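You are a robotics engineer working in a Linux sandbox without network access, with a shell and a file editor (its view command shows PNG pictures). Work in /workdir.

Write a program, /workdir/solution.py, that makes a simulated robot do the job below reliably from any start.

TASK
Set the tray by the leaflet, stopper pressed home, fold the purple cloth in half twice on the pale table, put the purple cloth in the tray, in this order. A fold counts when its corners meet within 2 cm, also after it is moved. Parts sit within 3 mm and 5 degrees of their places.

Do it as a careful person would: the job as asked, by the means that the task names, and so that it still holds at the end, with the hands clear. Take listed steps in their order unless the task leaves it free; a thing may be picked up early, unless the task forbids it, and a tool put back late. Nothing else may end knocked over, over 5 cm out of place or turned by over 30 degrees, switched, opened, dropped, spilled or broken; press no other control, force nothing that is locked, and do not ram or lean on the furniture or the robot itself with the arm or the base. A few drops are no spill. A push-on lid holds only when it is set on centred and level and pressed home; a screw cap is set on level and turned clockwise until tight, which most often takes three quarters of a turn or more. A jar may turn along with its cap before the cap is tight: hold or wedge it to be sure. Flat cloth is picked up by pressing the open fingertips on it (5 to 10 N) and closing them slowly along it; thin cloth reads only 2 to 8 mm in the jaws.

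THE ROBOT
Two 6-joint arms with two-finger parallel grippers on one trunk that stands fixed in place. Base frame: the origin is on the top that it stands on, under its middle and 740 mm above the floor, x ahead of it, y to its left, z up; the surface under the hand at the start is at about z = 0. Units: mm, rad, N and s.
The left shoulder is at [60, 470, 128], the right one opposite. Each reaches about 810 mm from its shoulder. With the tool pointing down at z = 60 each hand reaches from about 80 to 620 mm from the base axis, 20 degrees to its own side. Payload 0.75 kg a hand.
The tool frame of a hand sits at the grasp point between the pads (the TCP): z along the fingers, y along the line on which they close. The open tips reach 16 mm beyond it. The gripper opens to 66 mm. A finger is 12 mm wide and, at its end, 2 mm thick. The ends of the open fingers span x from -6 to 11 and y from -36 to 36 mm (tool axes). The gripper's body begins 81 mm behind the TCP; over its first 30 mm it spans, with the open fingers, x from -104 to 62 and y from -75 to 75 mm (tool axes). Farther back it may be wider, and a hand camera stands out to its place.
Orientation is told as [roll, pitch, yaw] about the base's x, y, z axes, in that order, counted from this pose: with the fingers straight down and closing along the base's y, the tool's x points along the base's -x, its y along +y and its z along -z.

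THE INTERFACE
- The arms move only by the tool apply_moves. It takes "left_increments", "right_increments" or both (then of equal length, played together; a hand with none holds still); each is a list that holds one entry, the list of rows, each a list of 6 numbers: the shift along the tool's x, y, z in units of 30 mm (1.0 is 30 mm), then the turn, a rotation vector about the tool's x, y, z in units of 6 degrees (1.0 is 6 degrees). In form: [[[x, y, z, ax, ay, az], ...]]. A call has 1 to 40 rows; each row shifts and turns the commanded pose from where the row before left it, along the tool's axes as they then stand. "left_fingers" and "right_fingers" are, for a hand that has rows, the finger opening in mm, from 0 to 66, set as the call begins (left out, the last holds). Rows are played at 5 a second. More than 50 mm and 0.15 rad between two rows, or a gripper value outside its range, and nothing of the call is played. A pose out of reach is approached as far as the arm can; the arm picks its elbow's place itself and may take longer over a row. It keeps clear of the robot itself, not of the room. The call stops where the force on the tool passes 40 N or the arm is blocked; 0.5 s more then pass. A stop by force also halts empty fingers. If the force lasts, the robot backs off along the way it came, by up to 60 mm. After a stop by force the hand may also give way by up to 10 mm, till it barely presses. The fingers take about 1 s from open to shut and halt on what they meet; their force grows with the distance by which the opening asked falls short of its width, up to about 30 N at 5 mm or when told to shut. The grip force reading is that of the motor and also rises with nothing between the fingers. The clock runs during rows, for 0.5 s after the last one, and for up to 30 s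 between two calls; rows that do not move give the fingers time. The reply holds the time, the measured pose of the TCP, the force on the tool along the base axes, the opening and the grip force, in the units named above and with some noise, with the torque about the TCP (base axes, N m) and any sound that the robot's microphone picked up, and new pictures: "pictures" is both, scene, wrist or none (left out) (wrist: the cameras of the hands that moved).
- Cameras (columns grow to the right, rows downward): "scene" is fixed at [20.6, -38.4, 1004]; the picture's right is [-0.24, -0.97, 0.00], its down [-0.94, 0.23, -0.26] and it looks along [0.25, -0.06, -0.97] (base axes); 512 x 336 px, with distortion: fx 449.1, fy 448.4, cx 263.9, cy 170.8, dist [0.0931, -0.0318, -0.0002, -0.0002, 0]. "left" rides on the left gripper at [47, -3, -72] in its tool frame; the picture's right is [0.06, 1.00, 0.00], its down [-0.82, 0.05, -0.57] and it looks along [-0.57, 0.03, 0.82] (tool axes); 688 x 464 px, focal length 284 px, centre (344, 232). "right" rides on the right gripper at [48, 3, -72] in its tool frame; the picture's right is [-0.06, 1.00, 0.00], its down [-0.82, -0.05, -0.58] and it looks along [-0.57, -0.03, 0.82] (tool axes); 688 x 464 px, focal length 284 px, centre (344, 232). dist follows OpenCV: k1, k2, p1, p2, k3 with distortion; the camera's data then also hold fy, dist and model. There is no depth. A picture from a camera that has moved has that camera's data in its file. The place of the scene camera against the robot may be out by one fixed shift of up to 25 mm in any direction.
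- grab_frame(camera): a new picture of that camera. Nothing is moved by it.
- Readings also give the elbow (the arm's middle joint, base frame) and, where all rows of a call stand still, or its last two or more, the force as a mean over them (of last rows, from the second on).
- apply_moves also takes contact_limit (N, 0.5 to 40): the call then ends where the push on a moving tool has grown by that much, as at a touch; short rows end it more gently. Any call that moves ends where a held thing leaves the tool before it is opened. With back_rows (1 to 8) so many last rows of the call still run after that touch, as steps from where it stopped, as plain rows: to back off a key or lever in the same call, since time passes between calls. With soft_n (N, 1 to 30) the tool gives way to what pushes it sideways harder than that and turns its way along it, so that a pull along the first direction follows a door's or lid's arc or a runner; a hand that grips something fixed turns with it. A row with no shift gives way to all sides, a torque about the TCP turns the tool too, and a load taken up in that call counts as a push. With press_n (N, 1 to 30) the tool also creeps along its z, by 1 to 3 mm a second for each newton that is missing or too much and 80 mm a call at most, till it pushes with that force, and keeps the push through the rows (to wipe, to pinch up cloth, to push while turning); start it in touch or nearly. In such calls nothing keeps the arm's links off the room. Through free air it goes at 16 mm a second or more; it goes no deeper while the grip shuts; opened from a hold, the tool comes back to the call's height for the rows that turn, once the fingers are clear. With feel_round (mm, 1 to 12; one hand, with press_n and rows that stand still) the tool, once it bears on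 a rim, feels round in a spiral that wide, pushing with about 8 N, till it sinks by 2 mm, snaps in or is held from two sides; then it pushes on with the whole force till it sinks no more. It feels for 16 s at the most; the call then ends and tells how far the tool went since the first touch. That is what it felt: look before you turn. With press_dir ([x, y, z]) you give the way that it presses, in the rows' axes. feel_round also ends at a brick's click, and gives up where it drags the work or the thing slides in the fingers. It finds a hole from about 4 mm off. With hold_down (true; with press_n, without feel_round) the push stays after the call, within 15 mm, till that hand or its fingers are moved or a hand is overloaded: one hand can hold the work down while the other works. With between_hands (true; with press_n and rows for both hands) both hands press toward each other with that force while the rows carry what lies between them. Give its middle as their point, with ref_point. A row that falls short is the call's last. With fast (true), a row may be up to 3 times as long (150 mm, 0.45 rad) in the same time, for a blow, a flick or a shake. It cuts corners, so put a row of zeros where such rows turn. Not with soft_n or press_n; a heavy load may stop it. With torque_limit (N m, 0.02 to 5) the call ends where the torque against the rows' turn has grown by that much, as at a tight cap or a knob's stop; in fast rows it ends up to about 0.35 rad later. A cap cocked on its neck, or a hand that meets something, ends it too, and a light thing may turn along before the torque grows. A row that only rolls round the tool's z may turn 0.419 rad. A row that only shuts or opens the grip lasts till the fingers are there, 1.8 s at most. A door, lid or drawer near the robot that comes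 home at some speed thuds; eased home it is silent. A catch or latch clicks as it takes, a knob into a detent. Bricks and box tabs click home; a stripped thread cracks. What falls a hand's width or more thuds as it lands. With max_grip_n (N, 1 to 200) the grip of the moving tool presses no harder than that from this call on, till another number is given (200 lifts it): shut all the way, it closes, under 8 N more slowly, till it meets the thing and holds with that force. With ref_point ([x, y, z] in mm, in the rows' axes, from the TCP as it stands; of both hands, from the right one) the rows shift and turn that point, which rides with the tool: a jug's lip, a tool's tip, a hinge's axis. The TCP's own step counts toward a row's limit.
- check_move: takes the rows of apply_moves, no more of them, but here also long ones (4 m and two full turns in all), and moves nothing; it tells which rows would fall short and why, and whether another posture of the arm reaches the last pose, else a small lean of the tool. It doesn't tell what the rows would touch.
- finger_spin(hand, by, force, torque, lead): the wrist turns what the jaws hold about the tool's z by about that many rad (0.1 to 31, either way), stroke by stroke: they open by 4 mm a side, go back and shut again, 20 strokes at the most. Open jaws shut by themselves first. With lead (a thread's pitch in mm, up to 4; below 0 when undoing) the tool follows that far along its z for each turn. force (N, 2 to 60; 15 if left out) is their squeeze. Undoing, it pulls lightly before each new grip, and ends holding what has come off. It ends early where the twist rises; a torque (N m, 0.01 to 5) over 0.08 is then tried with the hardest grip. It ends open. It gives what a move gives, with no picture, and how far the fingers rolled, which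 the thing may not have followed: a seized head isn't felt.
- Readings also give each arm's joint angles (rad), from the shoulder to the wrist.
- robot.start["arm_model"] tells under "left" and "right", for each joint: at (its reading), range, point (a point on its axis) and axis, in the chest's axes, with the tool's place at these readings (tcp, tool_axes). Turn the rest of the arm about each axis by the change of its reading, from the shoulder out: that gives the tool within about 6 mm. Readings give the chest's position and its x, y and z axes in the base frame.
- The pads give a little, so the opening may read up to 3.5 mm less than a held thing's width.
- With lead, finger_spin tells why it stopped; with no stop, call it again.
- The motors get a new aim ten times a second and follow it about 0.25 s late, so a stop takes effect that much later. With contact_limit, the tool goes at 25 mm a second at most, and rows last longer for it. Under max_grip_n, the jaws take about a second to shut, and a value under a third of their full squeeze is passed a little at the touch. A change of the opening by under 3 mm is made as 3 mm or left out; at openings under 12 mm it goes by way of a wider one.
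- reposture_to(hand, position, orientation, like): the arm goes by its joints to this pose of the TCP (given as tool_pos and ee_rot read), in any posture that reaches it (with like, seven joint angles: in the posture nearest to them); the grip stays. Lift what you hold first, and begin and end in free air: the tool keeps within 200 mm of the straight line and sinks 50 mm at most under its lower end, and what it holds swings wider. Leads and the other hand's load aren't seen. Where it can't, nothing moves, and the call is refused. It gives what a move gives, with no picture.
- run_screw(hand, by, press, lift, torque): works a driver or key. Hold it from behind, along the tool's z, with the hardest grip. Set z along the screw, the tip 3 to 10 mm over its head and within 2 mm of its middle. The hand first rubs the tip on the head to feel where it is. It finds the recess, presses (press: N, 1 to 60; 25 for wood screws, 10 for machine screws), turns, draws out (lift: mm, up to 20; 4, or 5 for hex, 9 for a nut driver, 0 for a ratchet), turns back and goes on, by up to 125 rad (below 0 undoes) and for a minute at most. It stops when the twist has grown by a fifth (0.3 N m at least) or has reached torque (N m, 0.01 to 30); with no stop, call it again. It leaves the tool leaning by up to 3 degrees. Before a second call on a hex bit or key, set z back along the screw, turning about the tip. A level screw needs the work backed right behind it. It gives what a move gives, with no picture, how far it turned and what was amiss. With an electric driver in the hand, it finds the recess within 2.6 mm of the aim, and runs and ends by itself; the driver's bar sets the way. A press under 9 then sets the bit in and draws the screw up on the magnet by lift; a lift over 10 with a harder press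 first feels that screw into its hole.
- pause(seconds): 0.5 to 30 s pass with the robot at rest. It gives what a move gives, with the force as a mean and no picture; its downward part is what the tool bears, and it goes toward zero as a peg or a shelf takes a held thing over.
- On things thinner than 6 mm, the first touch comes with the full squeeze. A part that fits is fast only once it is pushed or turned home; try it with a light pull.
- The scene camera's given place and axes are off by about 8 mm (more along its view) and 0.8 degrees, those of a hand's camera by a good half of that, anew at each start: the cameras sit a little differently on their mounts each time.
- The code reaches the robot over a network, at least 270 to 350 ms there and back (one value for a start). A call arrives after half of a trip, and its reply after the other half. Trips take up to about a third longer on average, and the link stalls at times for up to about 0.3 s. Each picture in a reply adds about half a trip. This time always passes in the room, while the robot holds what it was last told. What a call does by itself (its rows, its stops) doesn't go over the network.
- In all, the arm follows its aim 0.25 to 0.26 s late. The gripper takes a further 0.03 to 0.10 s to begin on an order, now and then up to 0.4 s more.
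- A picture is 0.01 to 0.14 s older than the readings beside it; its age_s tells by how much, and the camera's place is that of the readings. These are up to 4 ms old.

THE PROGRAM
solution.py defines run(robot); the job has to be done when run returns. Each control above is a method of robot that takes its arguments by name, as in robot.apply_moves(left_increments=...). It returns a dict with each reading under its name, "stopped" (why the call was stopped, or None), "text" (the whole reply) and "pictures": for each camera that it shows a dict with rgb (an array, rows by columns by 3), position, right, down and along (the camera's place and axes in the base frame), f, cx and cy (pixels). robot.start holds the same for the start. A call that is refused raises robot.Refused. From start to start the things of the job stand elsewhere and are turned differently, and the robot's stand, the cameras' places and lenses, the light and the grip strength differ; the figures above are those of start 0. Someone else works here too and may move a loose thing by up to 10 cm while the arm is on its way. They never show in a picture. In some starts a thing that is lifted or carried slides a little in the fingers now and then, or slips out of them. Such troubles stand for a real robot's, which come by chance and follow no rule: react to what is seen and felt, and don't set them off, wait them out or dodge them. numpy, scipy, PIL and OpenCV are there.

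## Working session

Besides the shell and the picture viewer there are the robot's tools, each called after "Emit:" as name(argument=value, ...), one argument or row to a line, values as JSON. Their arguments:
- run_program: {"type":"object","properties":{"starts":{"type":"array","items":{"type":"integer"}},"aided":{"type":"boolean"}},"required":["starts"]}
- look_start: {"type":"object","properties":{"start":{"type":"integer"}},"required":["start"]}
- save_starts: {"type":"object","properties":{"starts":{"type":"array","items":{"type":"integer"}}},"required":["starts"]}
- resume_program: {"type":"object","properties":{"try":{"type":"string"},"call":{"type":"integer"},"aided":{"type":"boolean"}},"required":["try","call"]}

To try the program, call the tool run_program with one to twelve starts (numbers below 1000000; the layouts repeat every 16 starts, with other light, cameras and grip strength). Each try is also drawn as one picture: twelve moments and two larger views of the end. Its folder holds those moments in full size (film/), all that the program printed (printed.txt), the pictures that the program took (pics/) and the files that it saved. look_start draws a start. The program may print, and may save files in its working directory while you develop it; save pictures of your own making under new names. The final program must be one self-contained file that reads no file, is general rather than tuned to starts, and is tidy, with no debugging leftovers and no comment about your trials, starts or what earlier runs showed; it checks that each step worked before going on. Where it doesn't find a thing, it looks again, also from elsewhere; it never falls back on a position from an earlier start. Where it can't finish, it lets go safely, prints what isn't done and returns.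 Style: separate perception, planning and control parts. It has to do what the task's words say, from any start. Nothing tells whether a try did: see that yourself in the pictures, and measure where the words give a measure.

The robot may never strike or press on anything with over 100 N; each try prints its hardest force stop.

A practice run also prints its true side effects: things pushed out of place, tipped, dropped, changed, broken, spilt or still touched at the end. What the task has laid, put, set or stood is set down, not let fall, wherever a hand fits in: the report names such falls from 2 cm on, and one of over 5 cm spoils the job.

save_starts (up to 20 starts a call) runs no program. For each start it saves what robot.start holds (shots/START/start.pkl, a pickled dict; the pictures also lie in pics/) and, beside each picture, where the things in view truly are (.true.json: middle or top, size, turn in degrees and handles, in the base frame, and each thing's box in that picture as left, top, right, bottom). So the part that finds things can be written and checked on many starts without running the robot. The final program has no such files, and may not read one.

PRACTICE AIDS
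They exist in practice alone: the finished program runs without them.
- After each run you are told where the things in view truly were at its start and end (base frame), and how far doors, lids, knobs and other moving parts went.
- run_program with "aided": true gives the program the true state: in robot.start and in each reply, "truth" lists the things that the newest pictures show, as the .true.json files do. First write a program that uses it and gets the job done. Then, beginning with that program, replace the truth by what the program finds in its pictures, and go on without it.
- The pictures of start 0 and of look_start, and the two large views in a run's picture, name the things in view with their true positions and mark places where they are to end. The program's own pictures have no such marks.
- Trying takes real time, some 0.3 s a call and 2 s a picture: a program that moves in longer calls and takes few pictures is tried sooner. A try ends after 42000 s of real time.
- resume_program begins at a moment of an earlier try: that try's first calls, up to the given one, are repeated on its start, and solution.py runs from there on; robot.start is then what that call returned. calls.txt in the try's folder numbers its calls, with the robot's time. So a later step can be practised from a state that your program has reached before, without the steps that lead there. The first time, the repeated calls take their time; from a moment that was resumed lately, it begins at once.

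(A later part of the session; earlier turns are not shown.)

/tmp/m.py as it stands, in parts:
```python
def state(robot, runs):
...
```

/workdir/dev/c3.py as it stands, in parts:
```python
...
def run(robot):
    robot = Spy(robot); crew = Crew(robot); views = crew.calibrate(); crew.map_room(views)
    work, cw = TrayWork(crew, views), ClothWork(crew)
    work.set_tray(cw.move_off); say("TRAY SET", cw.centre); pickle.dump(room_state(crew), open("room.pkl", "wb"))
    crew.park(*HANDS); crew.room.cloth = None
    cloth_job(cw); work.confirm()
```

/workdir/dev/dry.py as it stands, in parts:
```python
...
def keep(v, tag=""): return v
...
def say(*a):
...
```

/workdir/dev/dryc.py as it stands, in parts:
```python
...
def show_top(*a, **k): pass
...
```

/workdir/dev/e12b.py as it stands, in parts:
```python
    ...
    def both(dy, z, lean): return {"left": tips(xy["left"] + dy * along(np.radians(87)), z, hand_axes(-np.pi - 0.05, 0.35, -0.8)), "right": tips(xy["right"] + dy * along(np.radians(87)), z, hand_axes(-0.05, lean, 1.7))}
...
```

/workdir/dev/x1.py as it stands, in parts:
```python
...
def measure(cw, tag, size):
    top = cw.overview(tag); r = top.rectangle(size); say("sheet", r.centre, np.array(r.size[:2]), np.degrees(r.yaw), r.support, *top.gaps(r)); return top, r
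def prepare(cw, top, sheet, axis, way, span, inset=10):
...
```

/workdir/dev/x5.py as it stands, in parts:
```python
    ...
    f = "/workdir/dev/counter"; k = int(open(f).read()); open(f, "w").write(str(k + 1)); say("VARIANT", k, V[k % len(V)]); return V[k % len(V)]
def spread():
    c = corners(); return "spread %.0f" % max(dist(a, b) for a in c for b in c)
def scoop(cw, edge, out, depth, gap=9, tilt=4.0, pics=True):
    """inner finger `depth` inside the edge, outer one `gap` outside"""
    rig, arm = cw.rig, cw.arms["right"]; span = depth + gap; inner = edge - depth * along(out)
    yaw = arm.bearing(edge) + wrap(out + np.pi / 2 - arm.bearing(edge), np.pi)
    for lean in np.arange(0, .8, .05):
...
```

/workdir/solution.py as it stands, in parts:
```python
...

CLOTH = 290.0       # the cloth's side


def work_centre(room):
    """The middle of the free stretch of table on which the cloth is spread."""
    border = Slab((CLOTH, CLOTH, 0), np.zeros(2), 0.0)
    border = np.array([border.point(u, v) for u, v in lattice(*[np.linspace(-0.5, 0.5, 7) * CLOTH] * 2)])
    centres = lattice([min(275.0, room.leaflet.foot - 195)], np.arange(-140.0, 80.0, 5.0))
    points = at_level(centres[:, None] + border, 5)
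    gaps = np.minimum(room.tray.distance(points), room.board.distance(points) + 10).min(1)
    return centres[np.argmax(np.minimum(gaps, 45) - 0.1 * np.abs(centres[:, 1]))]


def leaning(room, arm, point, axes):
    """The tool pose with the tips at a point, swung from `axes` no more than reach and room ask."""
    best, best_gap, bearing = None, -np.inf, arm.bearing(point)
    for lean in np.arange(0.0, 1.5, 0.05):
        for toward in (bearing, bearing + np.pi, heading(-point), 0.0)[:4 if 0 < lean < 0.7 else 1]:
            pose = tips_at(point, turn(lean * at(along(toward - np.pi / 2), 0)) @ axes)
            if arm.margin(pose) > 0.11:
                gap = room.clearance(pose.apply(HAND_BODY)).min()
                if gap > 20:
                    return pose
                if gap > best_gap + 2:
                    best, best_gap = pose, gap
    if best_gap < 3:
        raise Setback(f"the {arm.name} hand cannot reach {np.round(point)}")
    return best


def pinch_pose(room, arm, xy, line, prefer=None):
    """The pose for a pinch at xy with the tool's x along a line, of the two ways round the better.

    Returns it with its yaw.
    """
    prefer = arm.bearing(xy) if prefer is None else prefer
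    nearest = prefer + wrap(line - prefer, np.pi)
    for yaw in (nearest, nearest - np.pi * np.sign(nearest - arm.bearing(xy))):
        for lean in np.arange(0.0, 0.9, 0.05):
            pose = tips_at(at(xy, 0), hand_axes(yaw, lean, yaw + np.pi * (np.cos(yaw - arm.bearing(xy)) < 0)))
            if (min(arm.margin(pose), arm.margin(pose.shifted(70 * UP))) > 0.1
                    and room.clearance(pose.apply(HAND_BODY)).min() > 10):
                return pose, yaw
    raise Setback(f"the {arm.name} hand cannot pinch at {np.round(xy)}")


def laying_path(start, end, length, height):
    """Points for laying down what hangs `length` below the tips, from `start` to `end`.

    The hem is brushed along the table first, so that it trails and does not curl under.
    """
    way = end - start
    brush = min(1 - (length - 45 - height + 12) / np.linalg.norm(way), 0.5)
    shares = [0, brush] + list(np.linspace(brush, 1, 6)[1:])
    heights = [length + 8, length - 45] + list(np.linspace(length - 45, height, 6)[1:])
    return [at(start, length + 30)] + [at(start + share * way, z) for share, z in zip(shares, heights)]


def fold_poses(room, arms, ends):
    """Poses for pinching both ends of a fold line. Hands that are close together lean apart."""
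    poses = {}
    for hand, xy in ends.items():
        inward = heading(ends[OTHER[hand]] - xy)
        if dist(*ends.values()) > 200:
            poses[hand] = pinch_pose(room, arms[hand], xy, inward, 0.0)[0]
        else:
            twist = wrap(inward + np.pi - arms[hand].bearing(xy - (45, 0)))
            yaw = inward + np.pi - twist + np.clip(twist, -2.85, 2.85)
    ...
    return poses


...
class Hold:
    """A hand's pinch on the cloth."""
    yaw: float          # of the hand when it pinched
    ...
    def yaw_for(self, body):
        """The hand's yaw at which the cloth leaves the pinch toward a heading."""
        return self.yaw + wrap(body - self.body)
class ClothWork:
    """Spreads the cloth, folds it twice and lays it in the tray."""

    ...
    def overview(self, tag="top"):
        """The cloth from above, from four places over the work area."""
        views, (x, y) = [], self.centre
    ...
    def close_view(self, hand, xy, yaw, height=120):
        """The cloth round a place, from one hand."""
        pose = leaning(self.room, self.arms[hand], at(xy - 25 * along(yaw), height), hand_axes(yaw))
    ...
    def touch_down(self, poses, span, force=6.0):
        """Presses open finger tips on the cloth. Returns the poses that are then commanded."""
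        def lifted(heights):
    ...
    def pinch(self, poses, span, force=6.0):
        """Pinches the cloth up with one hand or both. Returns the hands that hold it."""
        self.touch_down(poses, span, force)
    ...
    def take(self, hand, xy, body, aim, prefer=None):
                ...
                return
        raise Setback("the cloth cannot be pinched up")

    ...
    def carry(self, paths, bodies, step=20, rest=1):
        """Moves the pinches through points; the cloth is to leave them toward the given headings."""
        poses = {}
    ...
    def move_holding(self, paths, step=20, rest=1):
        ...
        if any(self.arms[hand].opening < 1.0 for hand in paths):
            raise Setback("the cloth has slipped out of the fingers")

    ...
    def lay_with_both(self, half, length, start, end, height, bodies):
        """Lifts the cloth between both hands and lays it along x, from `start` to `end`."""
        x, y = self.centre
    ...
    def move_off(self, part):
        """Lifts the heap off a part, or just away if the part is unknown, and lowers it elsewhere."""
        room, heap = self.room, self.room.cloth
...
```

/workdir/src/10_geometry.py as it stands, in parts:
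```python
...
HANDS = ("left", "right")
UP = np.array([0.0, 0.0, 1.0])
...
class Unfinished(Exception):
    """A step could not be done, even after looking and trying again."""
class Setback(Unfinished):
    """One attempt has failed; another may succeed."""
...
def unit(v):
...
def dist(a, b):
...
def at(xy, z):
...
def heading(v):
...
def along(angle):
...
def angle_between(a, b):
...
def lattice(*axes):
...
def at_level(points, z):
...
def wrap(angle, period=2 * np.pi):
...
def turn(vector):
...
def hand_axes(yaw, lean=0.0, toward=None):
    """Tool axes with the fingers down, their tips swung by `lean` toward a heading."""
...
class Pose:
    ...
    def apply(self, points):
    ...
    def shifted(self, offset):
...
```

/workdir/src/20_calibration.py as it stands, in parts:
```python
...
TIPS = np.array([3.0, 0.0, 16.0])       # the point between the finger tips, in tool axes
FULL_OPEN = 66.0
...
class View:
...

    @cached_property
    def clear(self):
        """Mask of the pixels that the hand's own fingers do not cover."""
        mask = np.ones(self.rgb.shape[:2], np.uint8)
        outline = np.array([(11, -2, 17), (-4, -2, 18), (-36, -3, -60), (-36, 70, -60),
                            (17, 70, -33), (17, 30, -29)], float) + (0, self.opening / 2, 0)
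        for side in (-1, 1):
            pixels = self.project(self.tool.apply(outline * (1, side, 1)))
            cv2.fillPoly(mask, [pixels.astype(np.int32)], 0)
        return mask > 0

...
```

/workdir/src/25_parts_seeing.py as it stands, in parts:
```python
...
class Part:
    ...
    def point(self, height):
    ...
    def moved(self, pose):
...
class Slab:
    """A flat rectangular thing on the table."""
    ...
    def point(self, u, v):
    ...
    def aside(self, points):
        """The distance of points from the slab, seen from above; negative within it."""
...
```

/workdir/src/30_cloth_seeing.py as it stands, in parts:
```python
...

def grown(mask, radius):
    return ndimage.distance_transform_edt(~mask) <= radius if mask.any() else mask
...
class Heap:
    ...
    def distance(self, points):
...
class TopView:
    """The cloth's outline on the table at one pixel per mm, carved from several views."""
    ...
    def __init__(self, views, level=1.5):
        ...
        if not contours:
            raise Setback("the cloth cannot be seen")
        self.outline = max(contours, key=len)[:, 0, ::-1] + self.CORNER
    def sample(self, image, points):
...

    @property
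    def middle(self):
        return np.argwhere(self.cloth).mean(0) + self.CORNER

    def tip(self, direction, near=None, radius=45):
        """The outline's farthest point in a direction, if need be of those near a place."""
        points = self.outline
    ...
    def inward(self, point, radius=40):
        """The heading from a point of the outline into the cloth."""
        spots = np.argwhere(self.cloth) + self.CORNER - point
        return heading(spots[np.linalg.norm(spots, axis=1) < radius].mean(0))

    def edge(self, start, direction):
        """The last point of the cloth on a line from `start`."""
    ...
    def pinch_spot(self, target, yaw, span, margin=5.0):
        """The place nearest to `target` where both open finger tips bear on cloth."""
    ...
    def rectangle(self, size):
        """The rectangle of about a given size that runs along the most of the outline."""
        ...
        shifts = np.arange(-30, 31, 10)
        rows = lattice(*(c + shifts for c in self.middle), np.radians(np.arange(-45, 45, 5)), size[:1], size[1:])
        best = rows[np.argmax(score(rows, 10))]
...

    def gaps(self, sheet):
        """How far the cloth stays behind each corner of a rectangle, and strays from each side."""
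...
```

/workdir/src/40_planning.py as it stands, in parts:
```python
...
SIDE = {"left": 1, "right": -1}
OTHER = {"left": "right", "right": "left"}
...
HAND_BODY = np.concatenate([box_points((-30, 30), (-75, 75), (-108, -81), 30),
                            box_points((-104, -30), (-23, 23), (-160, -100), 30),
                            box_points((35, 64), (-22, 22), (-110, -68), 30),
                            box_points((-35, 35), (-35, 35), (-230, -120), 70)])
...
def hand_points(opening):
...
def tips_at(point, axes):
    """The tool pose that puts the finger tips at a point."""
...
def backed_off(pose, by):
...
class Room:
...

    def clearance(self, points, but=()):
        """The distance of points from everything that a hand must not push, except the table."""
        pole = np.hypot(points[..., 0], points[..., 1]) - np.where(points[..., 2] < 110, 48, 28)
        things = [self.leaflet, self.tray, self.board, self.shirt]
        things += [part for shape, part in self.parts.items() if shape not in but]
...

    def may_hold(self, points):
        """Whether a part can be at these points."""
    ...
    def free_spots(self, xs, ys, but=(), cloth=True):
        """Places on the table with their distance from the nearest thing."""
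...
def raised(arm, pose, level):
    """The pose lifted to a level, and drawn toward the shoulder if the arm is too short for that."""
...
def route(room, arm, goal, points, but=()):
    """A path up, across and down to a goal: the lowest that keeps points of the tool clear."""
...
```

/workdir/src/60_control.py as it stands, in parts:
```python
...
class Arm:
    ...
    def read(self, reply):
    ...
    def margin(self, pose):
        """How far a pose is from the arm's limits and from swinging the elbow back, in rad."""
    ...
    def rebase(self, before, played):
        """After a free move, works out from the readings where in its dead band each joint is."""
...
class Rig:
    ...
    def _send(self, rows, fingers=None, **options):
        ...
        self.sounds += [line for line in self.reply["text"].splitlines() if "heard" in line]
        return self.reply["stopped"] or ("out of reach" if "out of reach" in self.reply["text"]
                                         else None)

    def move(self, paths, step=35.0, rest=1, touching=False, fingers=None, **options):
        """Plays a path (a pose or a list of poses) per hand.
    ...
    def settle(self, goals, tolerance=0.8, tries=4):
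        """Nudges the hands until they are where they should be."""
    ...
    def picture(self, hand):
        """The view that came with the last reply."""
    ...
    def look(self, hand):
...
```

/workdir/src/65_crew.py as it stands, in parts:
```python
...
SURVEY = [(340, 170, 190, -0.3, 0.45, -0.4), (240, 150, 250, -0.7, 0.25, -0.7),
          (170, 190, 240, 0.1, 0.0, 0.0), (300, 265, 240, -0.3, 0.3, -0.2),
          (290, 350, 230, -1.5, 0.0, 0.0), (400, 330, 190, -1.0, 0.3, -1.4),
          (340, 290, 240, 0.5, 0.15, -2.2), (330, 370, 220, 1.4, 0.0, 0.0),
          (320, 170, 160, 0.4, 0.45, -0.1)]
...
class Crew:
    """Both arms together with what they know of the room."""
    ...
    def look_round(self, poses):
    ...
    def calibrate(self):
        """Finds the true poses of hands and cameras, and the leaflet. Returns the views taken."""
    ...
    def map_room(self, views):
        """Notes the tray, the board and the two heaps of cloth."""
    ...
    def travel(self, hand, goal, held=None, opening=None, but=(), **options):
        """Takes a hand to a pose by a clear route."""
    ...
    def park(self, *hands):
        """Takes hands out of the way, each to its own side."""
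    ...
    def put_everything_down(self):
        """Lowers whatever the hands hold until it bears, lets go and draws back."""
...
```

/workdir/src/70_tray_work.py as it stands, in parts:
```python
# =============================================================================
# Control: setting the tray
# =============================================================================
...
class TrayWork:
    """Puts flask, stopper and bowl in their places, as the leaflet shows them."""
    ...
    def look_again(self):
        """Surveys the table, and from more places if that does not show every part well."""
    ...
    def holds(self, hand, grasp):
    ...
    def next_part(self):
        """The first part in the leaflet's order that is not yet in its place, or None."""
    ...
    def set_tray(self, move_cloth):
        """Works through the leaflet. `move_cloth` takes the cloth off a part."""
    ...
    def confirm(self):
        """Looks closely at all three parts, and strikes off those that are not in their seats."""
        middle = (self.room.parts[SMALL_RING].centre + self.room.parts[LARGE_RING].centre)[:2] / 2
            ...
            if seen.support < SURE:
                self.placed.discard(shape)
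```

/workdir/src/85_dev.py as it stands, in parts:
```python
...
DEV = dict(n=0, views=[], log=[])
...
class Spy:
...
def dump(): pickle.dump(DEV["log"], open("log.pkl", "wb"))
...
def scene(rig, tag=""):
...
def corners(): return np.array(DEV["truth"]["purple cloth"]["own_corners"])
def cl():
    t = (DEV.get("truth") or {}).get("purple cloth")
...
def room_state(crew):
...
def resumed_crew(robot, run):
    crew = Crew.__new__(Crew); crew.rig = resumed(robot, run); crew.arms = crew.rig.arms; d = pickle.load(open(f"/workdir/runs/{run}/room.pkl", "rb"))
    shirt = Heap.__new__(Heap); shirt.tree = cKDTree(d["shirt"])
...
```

View /workdir/v/a.png

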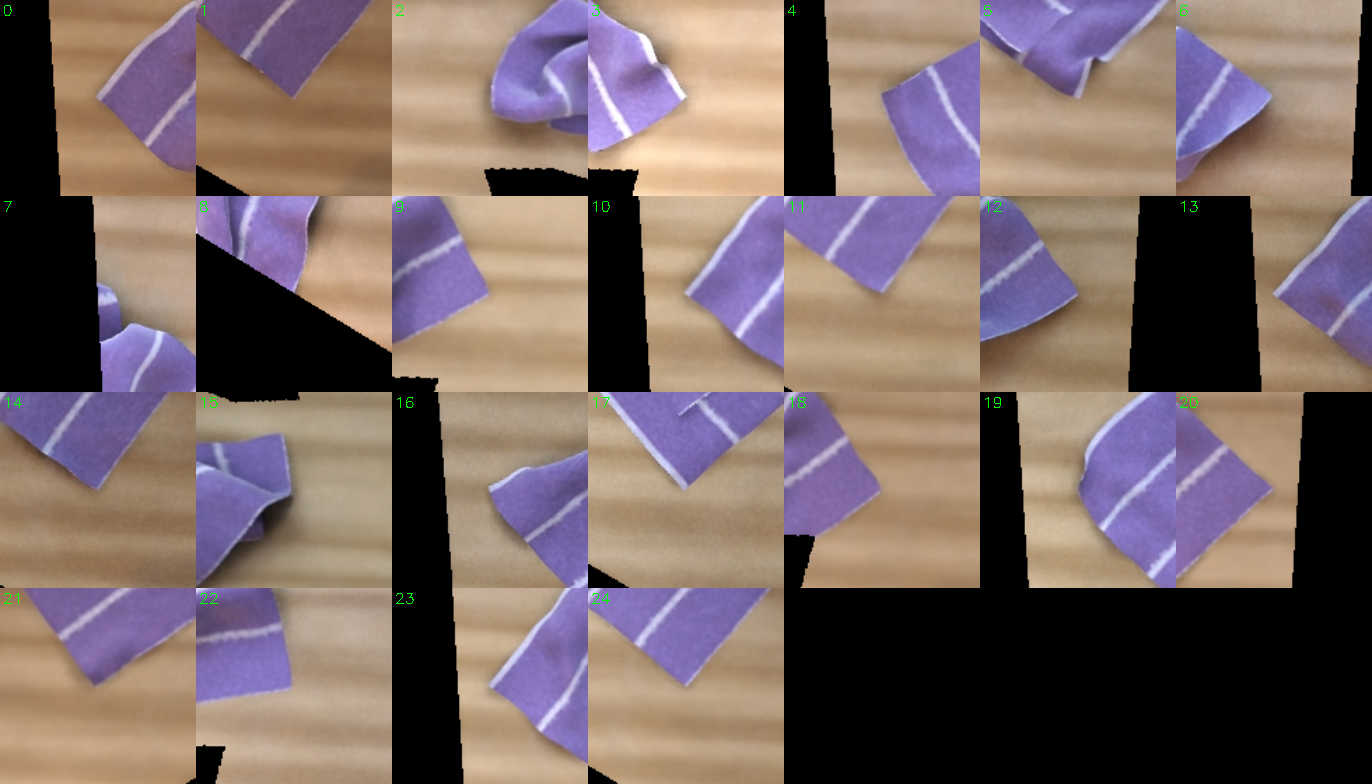

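```bash
cd /workdir && python3 - <<'E'
import re
def sub(f, a, b, n=1):
    s = open(f).read(); assert s.count(a) >= 1, (f, a); open(f, 'w').write(s.replace(a, b) if n == 0 else s.replace(a, b, n))
f='src/30_cloth_seeing.py'
sub(f, '''def grown(mask, radius):''', '''CLOTH = 290.0       # the cloth's side
QUADRANTS = np.array([(1, 1), (-1, 1), (-1, -1), (1, -1)])


def grown(mask, radius):''')
sub(f, '''    @property
    def middle(self):
        return np.argwhere(self.cloth).mean(0) + self.CORNER
''', '''    @cached_property
    def spots(self):
        return np.argwhere(self.cloth) + self.CORNER

    def agrees_with(self, earlier):
        """Whether the cloth still lies where an earlier view has shown it."""
        changed = self.bare & (earlier.depth > 7) | self.cloth & (earlier.depth < -9)
        say("changed", changed.sum())  #D
        return changed.sum() < 500
''')
sub(f, '''        spots = np.argwhere(self.cloth) + self.CORNER - point
        return heading(spots[np.linalg.norm(spots, axis=1) < radius].mean(0))
''', '''        spots = self.spots - point
        return heading(spots[np.linalg.norm(spots, axis=1) < radius].mean(0))

    def is_corner(self, tip):
        """Whether the cloth fills a right angle at a tip, as a corner that is not curled does."""
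        radii = np.linalg.norm(self.spots - tip, axis=1)
        angles = [np.sum((a <= radii) & (radii < b)) * 2 / (b * b - a * a) for a, b in ((12, 25), (25, 45))]
        say("angles", np.degrees(angles))  #D
        return all(80 < angle < 112 for angle in np.degrees(angles))
''')
sub(f, 'for c in self.middle)', 'for c in self.spots.mean(0))')
s=open(f).read(); s=s[:s.index('    def gaps(self, sheet):')]
s+='''    def sheet(self, folds):
        """The cloth as a rectangle, if it has the clean outline that so many folds give; else None.

        Layers that miss each other make a folded side too long, by half of what they miss.
        """
        halved = np.array([folds > 1, folds > 0])
        size = CLOTH / (1 + halved)
        sheet = self.rectangle(size)
        corners = np.array([sheet.point(*(sign * sheet.size[:2] / 2)) for sign in QUADRANTS])
        sides = np.linspace(corners, np.roll(corners, -1, 0), 21)[3:-3].reshape(-1, 2)
        excess = sheet.size[:2] - size
        say("sheet", folds, sheet.centre, excess, np.degrees(sheet.yaw), sheet.support, -self.sample(self.depth, corners), np.abs(self.sample(self.depth, sides)).reshape(-1, 4).max(0), spread())  #D
        clean = (self.sample(self.depth, corners).min() > -9.5
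                 and np.abs(self.sample(self.depth, sides)).max() < 7.5)
        return sheet if clean and np.all((-9 < excess) & (excess < np.where(halved, 9, 12))) else None

    def corners(self, sheet):
        return np.array([self.tip(sheet.point(*sign) - sheet.centre) for sign in QUADRANTS])


'''
open(f,'w').write(s)

f='src/40_planning.py'
sub(f, '''    def may_hold(self, points):''', '''    @property
    def compartment(self):
        """The tray's large compartment, which is for the cloth."""
        return Slab((198, 198, TRAY_FLOOR), self.tray.point(-45, 0), self.tray.yaw)

    def may_hold(self, points):''')

f='src/85_dev.py'
sub(f, 'def cl():', '''def spread():
    t = (DEV.get("truth") or {}).get("purple cloth")
    if not t: return ""
    c = corners(); d = sorted(dist(c[i], c[j]) for i in range(4) for j in range(i))
    return "TRUE pairs %.0f %.0f max %.0f" % (d[0], d[1], d[-1])
def cl():''')
E
cat > src/45_cloth_planning.py <<'E'
# =============================================================================
# Planning: the cloth
# =============================================================================

def work_centre(room):
    """The middle of the free stretch of table on which the cloth is spread."""
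    centres = lattice([min(275.0, room.leaflet.foot - 195)], np.arange(-140.0, 80.0, 5.0))
    points = at_level(centres[:, None] + lattice(*[np.linspace(-0.5, 0.5, 7) * CLOTH] * 2), 5)
    gaps = np.minimum(room.tray.distance(points), room.board.distance(points) + 10).min(1)
    return centres[np.argmax(np.minimum(gaps, 45) - 0.1 * np.abs(centres[:, 1]))]


def leaning(room, arm, point, axes):
    """The tool pose with the tips at a point, swung from `axes` no more than reach and room ask."""
    best, best_gap, bearing = None, -np.inf, arm.bearing(point)
    for lean in np.arange(0.0, 1.5, 0.05):
        for toward in (bearing, bearing + np.pi, heading(-point), 0.0)[:4 if 0 < lean < 0.7 else 1]:
            pose = tips_at(point, turn(lean * at(along(toward - np.pi / 2), 0)) @ axes)
            if arm.margin(pose) > 0.11:
                gap = room.clearance(pose.apply(HAND_BODY)).min()
                if gap > 20:
                    return pose
                if gap > best_gap + 2:
                    best, best_gap = pose, gap
    if best_gap < 3:
        raise Setback(f"the {arm.name} hand cannot reach {np.round(point)}")
    return best


def pinch_pose(room, arm, xy, line, prefer=None):
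    """The pose for a pinch at xy with the tool's x along a line, of the two ways round the better.

    Returns it with its yaw.
    """
    prefer = arm.bearing(xy) if prefer is None else prefer
    nearest = prefer + wrap(line - prefer, np.pi)
    level = max(room.level(xy + aside * along(line + np.pi / 2)) for aside in (-22, 0, 22))
    for yaw in (nearest, nearest - np.pi * np.sign(nearest - arm.bearing(xy))):
        for lean in np.arange(0.0, 0.9, 0.05):
            toward = yaw + np.pi * (np.cos(yaw - arm.bearing(xy)) < 0)
            pose = tips_at(at(xy, level), hand_axes(yaw, lean, toward))
            if (min(arm.margin(pose), arm.margin(pose.shifted(70 * UP))) > 0.1
                    and room.clearance(pose.apply(HAND_BODY)).min() > 10):
                return pose, yaw
    raise Setback(f"the {arm.name} hand cannot pinch at {np.round(xy)}")


def elbow_room(room, spots):
    """The room for a pinch at spots: on the table, on the board or in the tray's compartment."""
    return np.maximum(room.clearance(at_level(spots, 18), board=False), -room.compartment.aside(spots))


@dataclass
class FirstGrip:
    hand: str
    xy: np.ndarray
    body: float
    at_tip: bool


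def first_grips(room, arms, top):
    """Places at which cloth in any state can be lifted: clean corners first, then tips, then any."""
    middle, choices = work_centre(room), []
    tips = [top.tip(along(angle)) for angle in np.radians(np.arange(0, 360, 15))]
    tips = [tip for k, tip in enumerate(tips) if k == 0 or dist(tip, tips[k - 1]) > 12]
    inner = top.spots[::97][top.sample(top.depth, top.spots[::97]) > min(24, 0.8 * top.depth.max())]
    inner = inner[np.argsort(-elbow_room(room, inner))][:40:8]
    for at_tip, xy in [(True, tip) for tip in tips] + [(False, spot) for spot in inner]:
        hand = "left" if xy[1] > middle[1] else "right"
        body = top.inward(xy, 60) if at_tip else arms[hand].bearing(xy)
        spot = xy + 28 * at_tip * along(body)
        try:
            pose = pinch_pose(room, arms[hand], spot, body)[0]
        except Setback:
            continue
        if elbow_room(room, spot) > 42:
            merit = (at_tip + 2 * (at_tip and top.is_corner(xy)) - angle_between(pose.R[:, 2], -UP)
                     - dist(spot, middle + (0, 80 * SIDE[hand])) / 300)
            choices.append((merit, FirstGrip(hand, xy, body, at_tip)))
    return [grip for _, grip in sorted(choices, key=lambda choice: -choice[0])]


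def far_hem(top, tip, diagonal, by=58):
    """A point of the hem near a corner, on the side away from the robot, and the heading inward."""
    across = along(wrap(heading(diagonal) + np.pi / 2, np.pi))
    offsets = top.outline - tip
    ring = offsets[np.abs(np.linalg.norm(offsets, axis=1) - by) < 1.5]
    hem = ring[np.argmax(ring @ across)]
    return tip + hem, heading(hem) + np.pi / 2 * np.sign(wrap(heading(diagonal) - heading(hem)))


def laying_path(start, end, length, height):
    """Points for laying down what hangs `length` below the tips, from `start` to `end`.

    The hem is brushed along the table first, so that it trails and does not curl under.
    """
    way = end - start
    brush = min(1 - (length - 45 - height + 12) / np.linalg.norm(way), 0.5)
    shares = [0, brush] + list(np.linspace(brush, 1, 6)[1:])
    heights = [length + 8, length - 45] + list(np.linspace(length - 45, height, 6)[1:])
    return [at(start, length + 30)] + [at(start + share * way, z) for share, z in zip(shares, heights)]


@dataclass
class Fold:
    """A fold by draping: the hands lift both ends of the middle line and lay the two halves down."""
    poses: dict         # for pinching
    span: float
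    lifts: dict         # paths up to where the cloth hangs
    lays: dict          # and down again


def fold_poses(room, arms, ends):
    """Poses for pinching both ends of a fold line. Hands that are close together lean apart."""
    poses = {}
    for hand, xy in ends.items():
        inward = heading(ends[OTHER[hand]] - xy)
        if dist(*ends.values()) > 200:
            poses[hand] = pinch_pose(room, arms[hand], xy, inward, 0.0)[0]
        else:
            twist = wrap(inward + np.pi - arms[hand].bearing(xy - (45, 0)))
            yaw = inward + np.pi - twist + np.clip(twist, -2.85, 2.85)
            poses[hand] = tips_at(at(xy, 0), hand_axes(yaw, 0.3, yaw + np.pi))
    return poses


def plan_fold(room, arms, top, sheet, folds):
    """The first fold is laid toward one side; the second ahead, within easy reach of the right arm."""
    centre, corners = work_centre(room), top.corners(sheet)
    closed = "left" if centre[1] > -25 else "right"
    if folds == 0:
        way, span = along(SIDE[closed] * np.pi / 2), 44
        start, end = centre - 100 * way, centre + 95 * way
        sides = {closed: ((0, 3), 10), OTHER[closed]: ((1, 2), 10)}
    else:
        way, span = along(0.0), 50
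        start, end = (np.array([centre[0] + x, max(centre[1] - 70, -60)]) for x in (-60, 120))
        sides = {hand: (pair, 15 if hand == closed else 21) for hand, pair in zip(HANDS, ((0, 1), (2, 3)))}
    ends = {}
    for hand, (pair, inset) in sides.items():
        outward = unit(corners[list(pair)].mean(0) - sheet.centre)
        ends[hand] = top.edge(sheet.centre, outward) - inset * outward
    show_top(top, "Tends", list(ends.values()))  #D
    poses, middle, length = fold_poses(room, arms, ends), np.mean(list(ends.values()), axis=0), CLOTH / 2 - 15
    path = [at(middle, 50), at(middle, length + 45), *laying_path(start, end, length, 8), at(end + 15 * way, 6)]
    paths = {hand: [leaning(room, arms[hand], point + at(ends[hand] - middle, 0), pose.R) for point in path]
             for hand, pose in poses.items()}
    return Fold(poses, span, {hand: path[:3] for hand, path in paths.items()},
                {hand: path[3:] for hand, path in paths.items()})


def scoop_pose(room, arm, edge, outward, depth, span):
    """The pose that has one finger tip `depth` within an edge and the other, a little lower, outside.

    Returns it with its yaw.
    """
    xy = edge + (span / 2 - depth) * along(outward)
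    pose, yaw = pinch_pose(room, arm, xy, outward + np.pi / 2)
    return tips_at(at(xy, 1.5), turn(4 / span * at(along(outward + np.pi / 2), 0)) @ pose.R), yaw


def stowing_path(room):
    """Points for laying the hanging packet into the compartment, and the heading in which it trails."""
    box = room.compartment
    way = wrap(box.yaw, np.pi / 2)
    return [at(box.centre + ahead * along(way), z)
            for ahead, z in ((-85, 180), (-62, 142), (0, 92), (66, 24), (80, 17))], way + np.pi


E
cat > src/75_cloth_work.py <<'E'
# =============================================================================
# Control: the cloth
# =============================================================================

@dataclass
class Hold:
    """A hand's pinch on the cloth."""
    yaw: float          # of the hand when it pinched
    body: float         # heading from the pinch into the cloth at that time
    span: float         # the opening for letting go
    corner: bool = False

    def yaw_for(self, body):
        """The hand's yaw at which the cloth leaves the pinch toward a heading."""
        return self.yaw + wrap(body - self.body)


class ClothWork:
    """Spreads the cloth, folds it twice and lays it in the tray."""

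    def __init__(self, crew):
        self.crew, self.rig, self.arms, self.room = crew, crew.rig, crew.arms, crew.room
        self.holds = {}
        self.attempts = 0

    @property
    def centre(self):
        return work_centre(self.room)

    # ---- looking -------------------------------------------------------------

    def overview(self):
        """The cloth from above, from four places over the work area."""
        views, (x, y) = [], self.centre
        self.rise(HANDS)
        for ahead in (-70, 60):
            self.rig.move({hand: Pose(np.array([x + ahead, y + 150 * side, 245]),
                                      hand_axes(-side * np.pi / 2, 0.08)) for hand, side in SIDE.items()},
                          fingers=dict.fromkeys(HANDS, FULL_OPEN), rest=2, pictures="wrist")
            views += [self.rig.picture(hand) for hand in HANDS]
        [keep(v, "over") for v in views]; show_top(TopView(views), "Tover"); say("overview", cl())  #D
        return TopView(views)

    def wide_view(self):
        """The cloth wherever it lies."""
        self.crew.park(*HANDS)
        return TopView(self.crew.look_round(SURVEY))

    def close_view(self, hand, xy, yaw, height=120):
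        """The cloth round a place, from one hand."""
        pose = leaning(self.room, self.arms[hand], at(xy - 25 * along(yaw), height), hand_axes(yaw))
        return TopView([self.crew.look(hand, pose, opening=FULL_OPEN)], self.room.level(xy) + 1.5)

    def tray_view(self):
        """The cloth in the tray."""
        box, arm = self.room.compartment, self.arms["right"]
        stands = [leaning(self.room, arm, at(box.centre - 30 * along(yaw), 170), hand_axes(yaw))
                  for yaw in (1.7, 0.3, -1.1)]
        return TopView([self.crew.look("right", stand, opening=FULL_OPEN) for stand in stands],
                       TRAY_FLOOR + 2.5)

    # ---- handling ------------------------------------------------------------

    def rise(self, hands, level=110):
        low = {hand: raised(self.arms[hand], self.arms[hand].pose, level) for hand in hands
               if self.arms[hand].pose.p[2] < level - 10}
        if low:
            self.rig.move(low)

    def touch_down(self, poses, span):
        """Presses open finger tips on the cloth. Returns the poses that are then commanded."""
        def lifted(heights):
            return {hand: pose.shifted(heights[hand] * UP) for hand, pose in poses.items()}

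        self.rig.move({hand: route(self.room, self.arms[hand], pose, hand_points(span))
                       for hand, pose in lifted(dict.fromkeys(poses, 60)).items()},
                      fingers=dict.fromkeys(poses, span))
        self.rig.move(lifted(dict.fromkeys(poses, 25)))
        self.rig.settle(lifted(dict.fromkeys(poses, 25)), 1.0, 2)
        depths = dict.fromkeys(poses, -1.5)
        for _ in range(5):
            pressed = lifted(depths)
            self.rig.move(pressed, step=10, touching=True)
            lags = {hand: self.arms[hand].pose.p[2] - pressed[hand].p[2] for hand in poses}
            light = [hand for hand in poses
                     if lags[hand] < 2 or lags[hand] < 5.5 and self.arms[hand].force[2] < 6]
            if not light:
                break
            for hand in light:
                depths[hand] -= max(3.2 - lags[hand], 1.5)
        return pressed

    def lift_off(self, poses):
        """Lifts shut fingers just clear of the table. Returns the hands that hold cloth."""
        for _ in range(3):
            if not self.rig.move({hand: pose.shifted(10 * UP) for hand, pose in poses.items()}, step=8,
                                 rest=4, fingers=dict.fromkeys(poses, 0), touching=True):
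                break
        for hand in poses:
            self.arms[hand].rebase(None, None)
        return [hand for hand in poses if self.arms[hand].opening > 1.0]

    def pinch(self, poses, span):
        """Pinches the cloth up with one hand or both. Returns the hands that hold it."""
        self.touch_down(poses, span)
        t0 = DEV["clock"]; down = [(self.arms[h].tips - poses[h].apply(TIPS), self.arms[h].force[2]) for h in poses]  #D
        self.rig.fingers(dict.fromkeys(poses, 0), rows=2)
        first = [self.arms[h].opening for h in poses]  #D
        holding = self.lift_off(poses)
        say("pinch", list(poses), span, down, DEV["clock"] - t0, first, [self.arms[h].opening for h in poses])  #D
        return holding

    def take(self, hand, xy, body, at_tip, prefer=None):
        """Looks closely and pinches the cloth at a tip, across the line that halves it, or near xy."""
        arm = self.arms[hand]
        for span in (40, 44, 50, 56):
            yaw = pinch_pose(self.room, arm, xy + 25 * at_tip * along(body), body, prefer)[1]
            top = self.close_view(hand, xy + 25 * at_tip * along(body), yaw)
            if at_tip:
                xy = top.tip(-along(body), xy)
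            spot = top.pinch_spot(xy, body, span, 5 if at_tip else 7)
            show_top(top, "aim", [spot], box=(max(0, int(xy[0]) - 90), max(0, int(xy[0]) - 90) + 180, int(xy[1]) - 90, int(xy[1]) + 90))  #D
            if elbow_room(self.room, spot) < span / 2 + 8:
                break
            pose, prefer = pinch_pose(self.room, arm, spot, body, yaw)
            if self.pinch({hand: pose}, span):
                self.holds[hand] = Hold(prefer, body, span, at_tip and top.is_corner(xy))
                return
        raise Setback("the cloth cannot be pinched up")

    def carry(self, paths, bodies, step=20, rest=1):
        """Moves the pinches through points; the cloth is to leave them toward the given headings."""
        poses = {}
        for hand, points in paths.items():
            axes = hand_axes(self.holds[hand].yaw_for(bodies[hand]))
            poses[hand] = [leaning(self.room, self.arms[hand], point, axes) for point in points]
        self.move_holding(poses, step, rest)

    def move_holding(self, paths, step=20, rest=1):
        self.rig.move(paths, step=step, rest=rest)
        if any(self.arms[hand].opening < 1.0 for hand in paths):
            raise Setback("the cloth has slipped out of the fingers")

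    def release(self, hands, press=True):
        """Lets go and draws back; with `press`, the tips open along the table."""
        if press:
            self.rig.move({hand: tips_at(at(self.arms[hand].tips, 0.0), self.arms[hand].pose.R)
                           for hand in hands}, step=8, touching=True)
        self.rig.fingers({hand: self.holds.pop(hand).span for hand in hands}, rows=2)
        self.rig.move({hand: raised(self.arms[hand], backed_off(self.arms[hand].pose, 70), 0)
                       for hand in hands}, step=20)

    def lay_aside(self):
        """After a setback: lowers what the hands still hold over the work area, and lets go."""
        (x, y), self.holds = self.centre, {}
        holding = [hand for hand, arm in self.arms.items() if arm.grip > 8 and 1.0 < arm.opening < 12]
        try:
            if len(holding) == 1 and self.arms[holding[0]].tips[2] > 40:
                hand, arm = holding[0], self.arms[holding[0]]
                self.crew.park(OTHER[hand])
                axes, end = hand_axes(arm.pose.yaw), (x, y + 70 * SIDE[hand])
                points = at(arm.tips, max(arm.tips[2], 300)), at(end, 300), at(end, 50)
                self.rig.move({hand: [leaning(self.room, arm, point, axes) for point in points]}, step=20)
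        except Setback:
            pass
        self.crew.put_everything_down()

    def move_off(self, part):
        """Lifts the heap off a part, or just away if the part is unknown, and lowers it elsewhere."""
        room, heap = self.room, self.room.cloth
        if not len(heap.base):
            raise Setback("the cloth cannot be seen")
        near = heap.base.mean(0) if part is None else part.centre[:2]
        spots = heap.base[(heap.distance(at_level(heap.base, 28)) < 2)
                          & (room.clearance(at_level(heap.base, 30)) > 28)]
        xy = min(spots if len(spots) else heap.base, key=lambda spot: dist(spot, near))
        hand = "left" if xy[1] > -10 else "right"
        self.crew.park(OTHER[hand])
        line = heading(near - xy)
        try:
            pose, yaw = pinch_pose(room, self.arms[hand], xy, line)
        except Setback:
            line = self.arms[hand].bearing(xy)
            pose, yaw = pinch_pose(room, self.arms[hand], xy, line)
        if not (self.pinch({hand: pose}, 40) or self.pinch({hand: pose}, 50)):
            raise Setback("the cloth cannot be pinched up")
        self.holds[hand] = Hold(yaw, line, 44)
        places, gaps = room.free_spots((250, 400), (-140, 80), cloth=False)
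        gaps = np.minimum(gaps, np.linalg.norm(places - near, axis=1) - 30)
        place = places[np.argmax(np.minimum(gaps, 130) + 0.15 * places[:, 0])]
        self.carry({hand: [at(xy, 160), at(xy, 340), at(place, 370)]}, {hand: line}, 20, 3)
        self.carry({hand: [at(place, 200), at(place, 55)]}, {hand: line})
        self.release([hand], False)

    # ---- spreading -----------------------------------------------------------

    def stretch_out(self, hand):
        """Lays the cloth out in a line by one pinch. Returns a view, its far tip and its length."""
        side, (x, y), arm = SIDE[hand], self.centre, self.arms[hand]
        body = {hand: -side * np.pi / 2}
        start, end = np.array([x - 30, y - side * 110]), np.array([x - 30, y + side * 300])
        self.crew.park(OTHER[hand])
        lift = 300 if self.room.tray.aside(arm.tips) < -10 and arm.tips[2] < 35 else 120
        self.carry({hand: [at(arm.tips, lift), at((x - 30, y), 420)]}, body, 30, 4)
        self.carry({hand: laying_path(start, end, 375, 50)}, body, 25)
        top = self.close_view(OTHER[hand], end - (0, side * 290), side * np.pi / 2, 200)
        tip = top.tip((0, -side))
        show_top(top, "Tline", [tip]); say("line", hand, dist(tip, arm.tips[:2]) + 0.5 * arm.tips[2], self.holds[hand].corner, cl())  #D
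        return top, tip, dist(tip, arm.tips[:2]) + 0.5 * arm.tips[2]

    def lay_with_both(self, half, length, start, end, height, bodies):
        """Lifts the cloth between both hands and lays it along x, from `start` to `end`."""
        x, y = self.centre
        paths = {hand: [at((x, y + side * half), length + 60)] for hand, side in SIDE.items()}
        if dist(self.arms["left"].tips, self.arms["right"].tips) < 2 * half - 10:
            for hand in HANDS:
                paths[hand].insert(0, at(self.arms[hand].tips, 100))
        self.carry(paths, bodies, 25, 4)
        say("hung", cl())  #D
        self.carry({hand: laying_path(np.array([start, y + side * half]), np.array([end, y + side * half]),
                                      length, height) for hand, side in SIDE.items()}, bodies)

    def take_next_corner(self, hand, top, tip):
        """With a corner in one hand and its opposite on the table, takes a corner between them.

        Laid down by the held corner and the hem by the opposite one, the cloth trails that corner.
        """
        other, side, (x, y) = OTHER[hand], SIDE[hand], self.centre
        hem, body = far_hem(top, tip, self.arms[hand].tips[:2] - tip)
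        self.take(other, hem, body, False, 0.0)
        half = dist(self.arms[hand].tips, self.arms[other].tips) / 2
        self.lay_with_both(half, 200, 115, x + 130, 25, {hand: -side * 1.9, other: body})
        self.release([other], False)
        top = self.close_view(other, np.array([x - 70, y]), side * 0.6, 200)
        tip = top.tip((-1, 0))
        show_top(top, "Tpair", [tip]); say("pair", dist(tip, self.arms[hand].tips[:2]), cl())  #D
        if not (top.is_corner(tip) and 235 < dist(tip, self.arms[hand].tips[:2]) < 295):
            return False
        self.take(other, tip, top.inward(tip, 60), True)
        return True

    def lay_flat(self):
        """Lays the cloth down toward the robot by two neighbouring corners."""
        x = self.centre[0]
        bodies = {hand: -side * np.pi / 4 for hand, side in SIDE.items()}
        self.lay_with_both(122, 245, min(x + 215, self.room.leaflet.foot - 15), x - 127, 8, bodies)
        self.release(HANDS)

    def spread(self, top):
        """Goes hand over hand until it holds two neighbouring corners, and lays the cloth flat."""
        grips = first_grips(self.room, self.arms, top)
        if not grips:
            raise Setback("the cloth lies where the fingers cannot take it")
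        grip = grips[self.attempts // 2 % min(len(grips), 3)]
        hand, patience = grip.hand, 1
        show_top(top, "Tfirst", [grip.xy]); say("SPREAD", self.attempts, hand, grip.xy, grip.at_tip, len(grips), cl())  #D
        self.crew.park(OTHER[hand])
        self.take(hand, grip.xy, grip.body, grip.at_tip)
        for _ in range(7):
            top, tip, length = self.stretch_out(hand)
            if self.holds[hand].corner and 345 < length < 400:
                if length > 364 and top.is_corner(tip):
                    if self.take_next_corner(hand, top, tip):
                        return self.lay_flat()
                    self.holds[hand].corner = patience > 0
                    patience -= 1
                    continue
                if patience > 0:
                    patience -= 1
                    continue
            self.release([hand], False)
            self.crew.park(hand)
            hand, patience = OTHER[hand], 1
            self.take(hand, tip, top.inward(tip, 60), True)
        raise Setback("no two corners of the cloth can be found")

    # ---- folding and stowing -------------------------------------------------

    def still_there(self, top, poses):
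        """Brings the hands over their poses and looks whether the cloth lies as it did."""
        self.rig.move({hand: pose.shifted(60 * UP) for hand, pose in poses.items()}, pictures="wrist")
        [keep(self.rig.picture(hand), "hover") for hand in poses]  #D
        return TopView([self.rig.picture(hand) for hand in poses]).agrees_with(top)

    def fold(self, top, sheet, folds):
        """Folds the cloth in half. Returns False, with nothing touched, if it has been moved."""
        fold = plan_fold(self.room, self.arms, top, sheet, folds)
        for hand, pose in fold.poses.items():
            self.crew.travel(hand, pose.shifted((0, SIDE[hand] * 110, 90)), opening=FULL_OPEN)
        there = self.still_there(top, fold.poses)
        if there:
            for span in fold.span + np.arange(0, 16, 4):
                empty = {hand: pose for hand, pose in fold.poses.items() if hand not in self.holds}
                if empty:
                    self.holds.update({hand: Hold(0.0, 0.0, span) for hand in self.pinch(empty, span)})
            if len(self.holds) < 2:
                raise Setback("the cloth cannot be pinched up")
            self.move_holding(fold.lifts, 20, 5)
            say("hung", cl()); scene(self.rig, "hung")  #D
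            self.move_holding(fold.lays, 15)
            say("laid", cl())  #D
            self.release(HANDS)
        self.rig.move({hand: raised(arm, arm.pose.shifted((0, SIDE[hand] * 100, 0)), 130)
                       for hand, arm in self.arms.items()})
        return there

    def scoop(self, pose, outward, span):
        """Clamps all layers of a fold: the inner finger stays put and the outer one sweeps the edge up."""
        arm = self.arms["right"]
        anchor, lead = pose.apply(TIPS)[:2] - span / 2 * along(outward), 0.0
        down = self.touch_down({"right": pose}, span)["right"]
        for opening in np.linspace(span, 14, 5)[1:]:
            goal = down.shifted(at(((opening - span) / 2 - lead) * along(outward), 0))
            self.rig.move({"right": goal}, fingers={"right": opening}, touching=True)
            creep = (arm.tips[:2] - anchor) @ along(outward) - arm.opening / 2
            lead = np.clip(lead + 0.7 * creep, -4, 6)
            say("step", arm.opening, creep, arm.tips[2], arm.force)  #D
        goal = goal.shifted(at(-4 * along(outward), 0))
        self.rig.move({"right": goal}, fingers={"right": 0}, touching=True, rest=4)
        self.rig.fingers({"right": 0}, rows=2)
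        self.lift_off({"right": arm.pose})
        keep(self.rig.look("right"), "scoop"); say("scooped", arm.opening, spread(), cl())  #D

    def stow(self, top, sheet, depth):
        """Carries the packet by its last fold into the tray. Returns False if it is still on the table."""
        arm, span = self.arms["right"], depth + 9
        pose, yaw = scoop_pose(self.room, arm, top.edge(sheet.centre, along(sheet.yaw)), sheet.yaw, depth, span)
        self.crew.park("left")
        self.crew.travel("right", pose.shifted(70 * UP), opening=FULL_OPEN)
        if not self.still_there(top, {"right": pose}):
            return False
        self.scoop(pose, sheet.yaw, span)
        body, xy = sheet.yaw + np.pi, arm.tips[:2]
        self.holds["right"] = Hold(yaw, body, 24)
        if not 2.6 < arm.opening < 5.6:
            self.release(["right"], False)
            return False
        self.carry({"right": [at(xy + 30 * along(body), 70), at(xy + 100 * along(body), 185)]},
                   {"right": body}, 15, 3)
        path, body = stowing_path(self.room)
        self.carry({"right": path[:1]}, {"right": body}, 15, 6)
        say("over", spread(), cl())  #D
        self.carry({"right": path[1:]}, {"right": body}, 15)
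        say("laid", spread(), cl())  #D
        self.release(["right"], False)
        return True

    def is_stowed(self):
        """Whether the cloth lies within the compartment, with the outline of a good double fold."""
        top = self.tray_view()
        show_top(top, "Ttray", box=(40, 560, -520, 230)); say("tray", cl())  #D
        return bool(top.sheet(2)) and self.room.compartment.aside(top.outline).max() < 3

    def fold_and_stow(self, top, before_stowing):
        """One attempt, from cloth in any state. Returns None if it is done, else a view of the cloth."""
        self.spread(top)
        folds, depths = 0, [26, 22, 29]
        for _ in range(7):
            top = self.overview()
            sheet = top.sheet(folds)
            if not sheet or not depths:
                return top
            if folds < 2:
                folds += self.fold(top, sheet, folds)
                continue
            before_stowing()
            if self.stow(top, sheet, depths.pop(0)):
                return None if self.is_stowed() else self.wide_view()
        return self.overview()

    def do(self, before_stowing):
        """Starts afresh from spreading until the folded cloth is seen in the tray."""
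        top = None
        for self.attempts in range(12):
            self.room.cloth = None
            try:
                top = self.fold_and_stow(top or self.wide_view(), before_stowing)
                if top is None:
                    return
            except Setback:
                say("SETBACK", sys.exc_info()[1])  #D
                self.lay_aside()
                top = None
        raise Unfinished("the cloth is not folded twice and in the tray")


E
cat > src/90_main.py <<'E'
# =============================================================================
# The job
# =============================================================================

def do_job(crew, left_to_do):
    views = crew.calibrate()
    crew.map_room(views)
    tray, cloth = TrayWork(crew, views), ClothWork(crew)

    def check_tray():
        if not tray.confirm():
            tray.look_again()
            tray.set_tray(cloth.move_off)
            crew.room.cloth = None

    tray.set_tray(cloth.move_off)
    check_tray()
    left_to_do.pop(0)
    say("TRAY SET", cloth.centre); pickle.dump(room_state(crew), open("room.pkl", "wb"))  #D
    cloth.do(check_tray)
    check_tray()
    left_to_do.pop(0)


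def run(robot):
    robot = Spy(robot)  #D
    crew = Crew(robot)
    left_to_do = ["setting the tray", "folding the cloth and putting it in the tray"]
    try:
        do_job(crew, left_to_do)
    except (Unfinished, robot.Refused) as problem:
        print(f"Not done: {' and '.join(left_to_do)} ({problem}).")
    try:
        crew.put_everything_down()
        if crew.room and crew.room.shirt:
            crew.park(*HANDS)
    except (Unfinished, robot.Refused) as problem:
        print(f"The hands could not be parked ({problem}).")
    say("END", left_to_do, spread(), cl())  #D
E
python3 - <<'E'
def sub(f, a, b):
    s = open(f).read(); assert s.count(a) == 1, (f, a, s.count(a)); open(f, 'w').write(s.replace(a, b))
import os; os.chdir('/workdir')
f='src/40_planning.py'
sub(f,'''    def clearance(self, points, but=()):''','''    def clearance(self, points, but=(), board=True):''')
sub(f,'''things = [self.leaflet, self.tray, self.board, self.shirt]''','''things = [self.leaflet, self.tray, board and self.board, self.shirt]''')
f='src/70_tray_work.py'
sub(f,'''        """Looks closely at all three parts, and strikes off those that are not in their seats."""''','''        """Whether a close look shows all three parts in their seats. Others are struck off."""''')
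sub(f,'''                self.placed.discard(shape)


''','''                self.placed.discard(shape)
        return self.next_part() is None


''')
f='src/60_control.py'
sub(f,'''        return self.reply["stopped"] or ("out of reach" if "out of reach" in self.reply["text"]
                                         else None)''','''        return self.reply["stopped"] or ("out of reach" if "out of reach" in self.reply["text"]
                                         else None)''')
E
grep -h "out of reach" runs/*/log.txt | head -5; cat dev/dry.py | cut -c1-200 | head -30
```

```text
236 t=580   [stop] None (right hand out of reach, approached as far as the arm can: row 1 (row 1: the arm can't take that pose from this posture; short by 0.0 mm and 0.07 rad))
31 t=601   [stop] None (left hand out of reach, approached as far as the arm can: row 1 (row 1: joint 5 at its end (1 is at the shoulder); short by 26.0 mm and 0.0 rad) right hand out of reach, approached as far as the arm can: row 1 (row 1: joint 5 at its end (1 is at the shoulder); short by 28.0 mm and 0.0 rad))
31 t=601 shake out of reach (2.5 2.2) ([273 112 332] [273 -122 339])
exec(open('/workdir/dev/lib.py').read())
import json, traceback
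os.chdir('/tmp')
def keep(v, tag=""): return v
quiet = len(sys.argv) > 2
_say = say; DEV['echo'] = 1
def say(*a):
    if not quiet or a[0] == "plan" and a[1] in sys.argv[2]: _say(*a)
def truth(k):
    T = {}
    for c in ("scene", "left", "right"):
        for t in json.load(open(f'/workdir/shots/{k}/pics/000_{c}.true.json'))["things"]: T[t["name"]] = t
    return T
def fake_heap(t, h):
    H = Heap.__new__(Heap); c = np.array(t["corners"])[:, :2]; g = lattice(np.arange(0, 700, 8.), np.arange(-400, 700, 8.))
    d = np.array([cv2.pointPolygonTest(c.astype(np.float32), tuple(map(float, p)), True) for p in g]); H.base = g[d > 0]
    H.tree = cKDTree(np.concatenate([at_level(g[(d > 0) & (10 + 1.3 * d > z)], z) for z in np.arange(3., h, 8)])); return H
def fake_crew(k):
    T = truth(k); crew = Crew(Mock(k)); L = T["leaflet"]; sl = -np.tan(np.radians(L["yaw"] + 90))
    room = crew.room = Room(Leaflet(L["centre"][0] - 96 - sl * L["centre"][1], sl))
    t = T["compress tray"]; room.tray = Slab((300, 210, 22), np.array(t["centre"][:2]), np.radians(t["yaw"]))
    if "small board" in T: t = T["small board"]; room.board = Slab((120, 220, 8), np.array(t["centre"][:2]), np.radians(t["yaw"]))
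    room.cloth = fake_heap(T["purple cloth"], 80)
    if "yellow t-shirt" in T: room.shirt = fake_heap(T["yellow t-shirt"], 125)
    for s, pl in RINGS.items(): room.parts[s] = Part.resting(s, room.tray.point(*pl), 8); room.parts[s].support = .7
    for s in SEATS:
        t = T.get(NAMES[s.name]); 
        if t: a = np.radians(t["tilt"]); room.parts[s] = Part(s, np.array(t["centre"]), at(np.sin(a) * along(np.radians(t["yaw"])), np.cos(a)), .7)
    return crew, T
if __name__ == "__main__":
```

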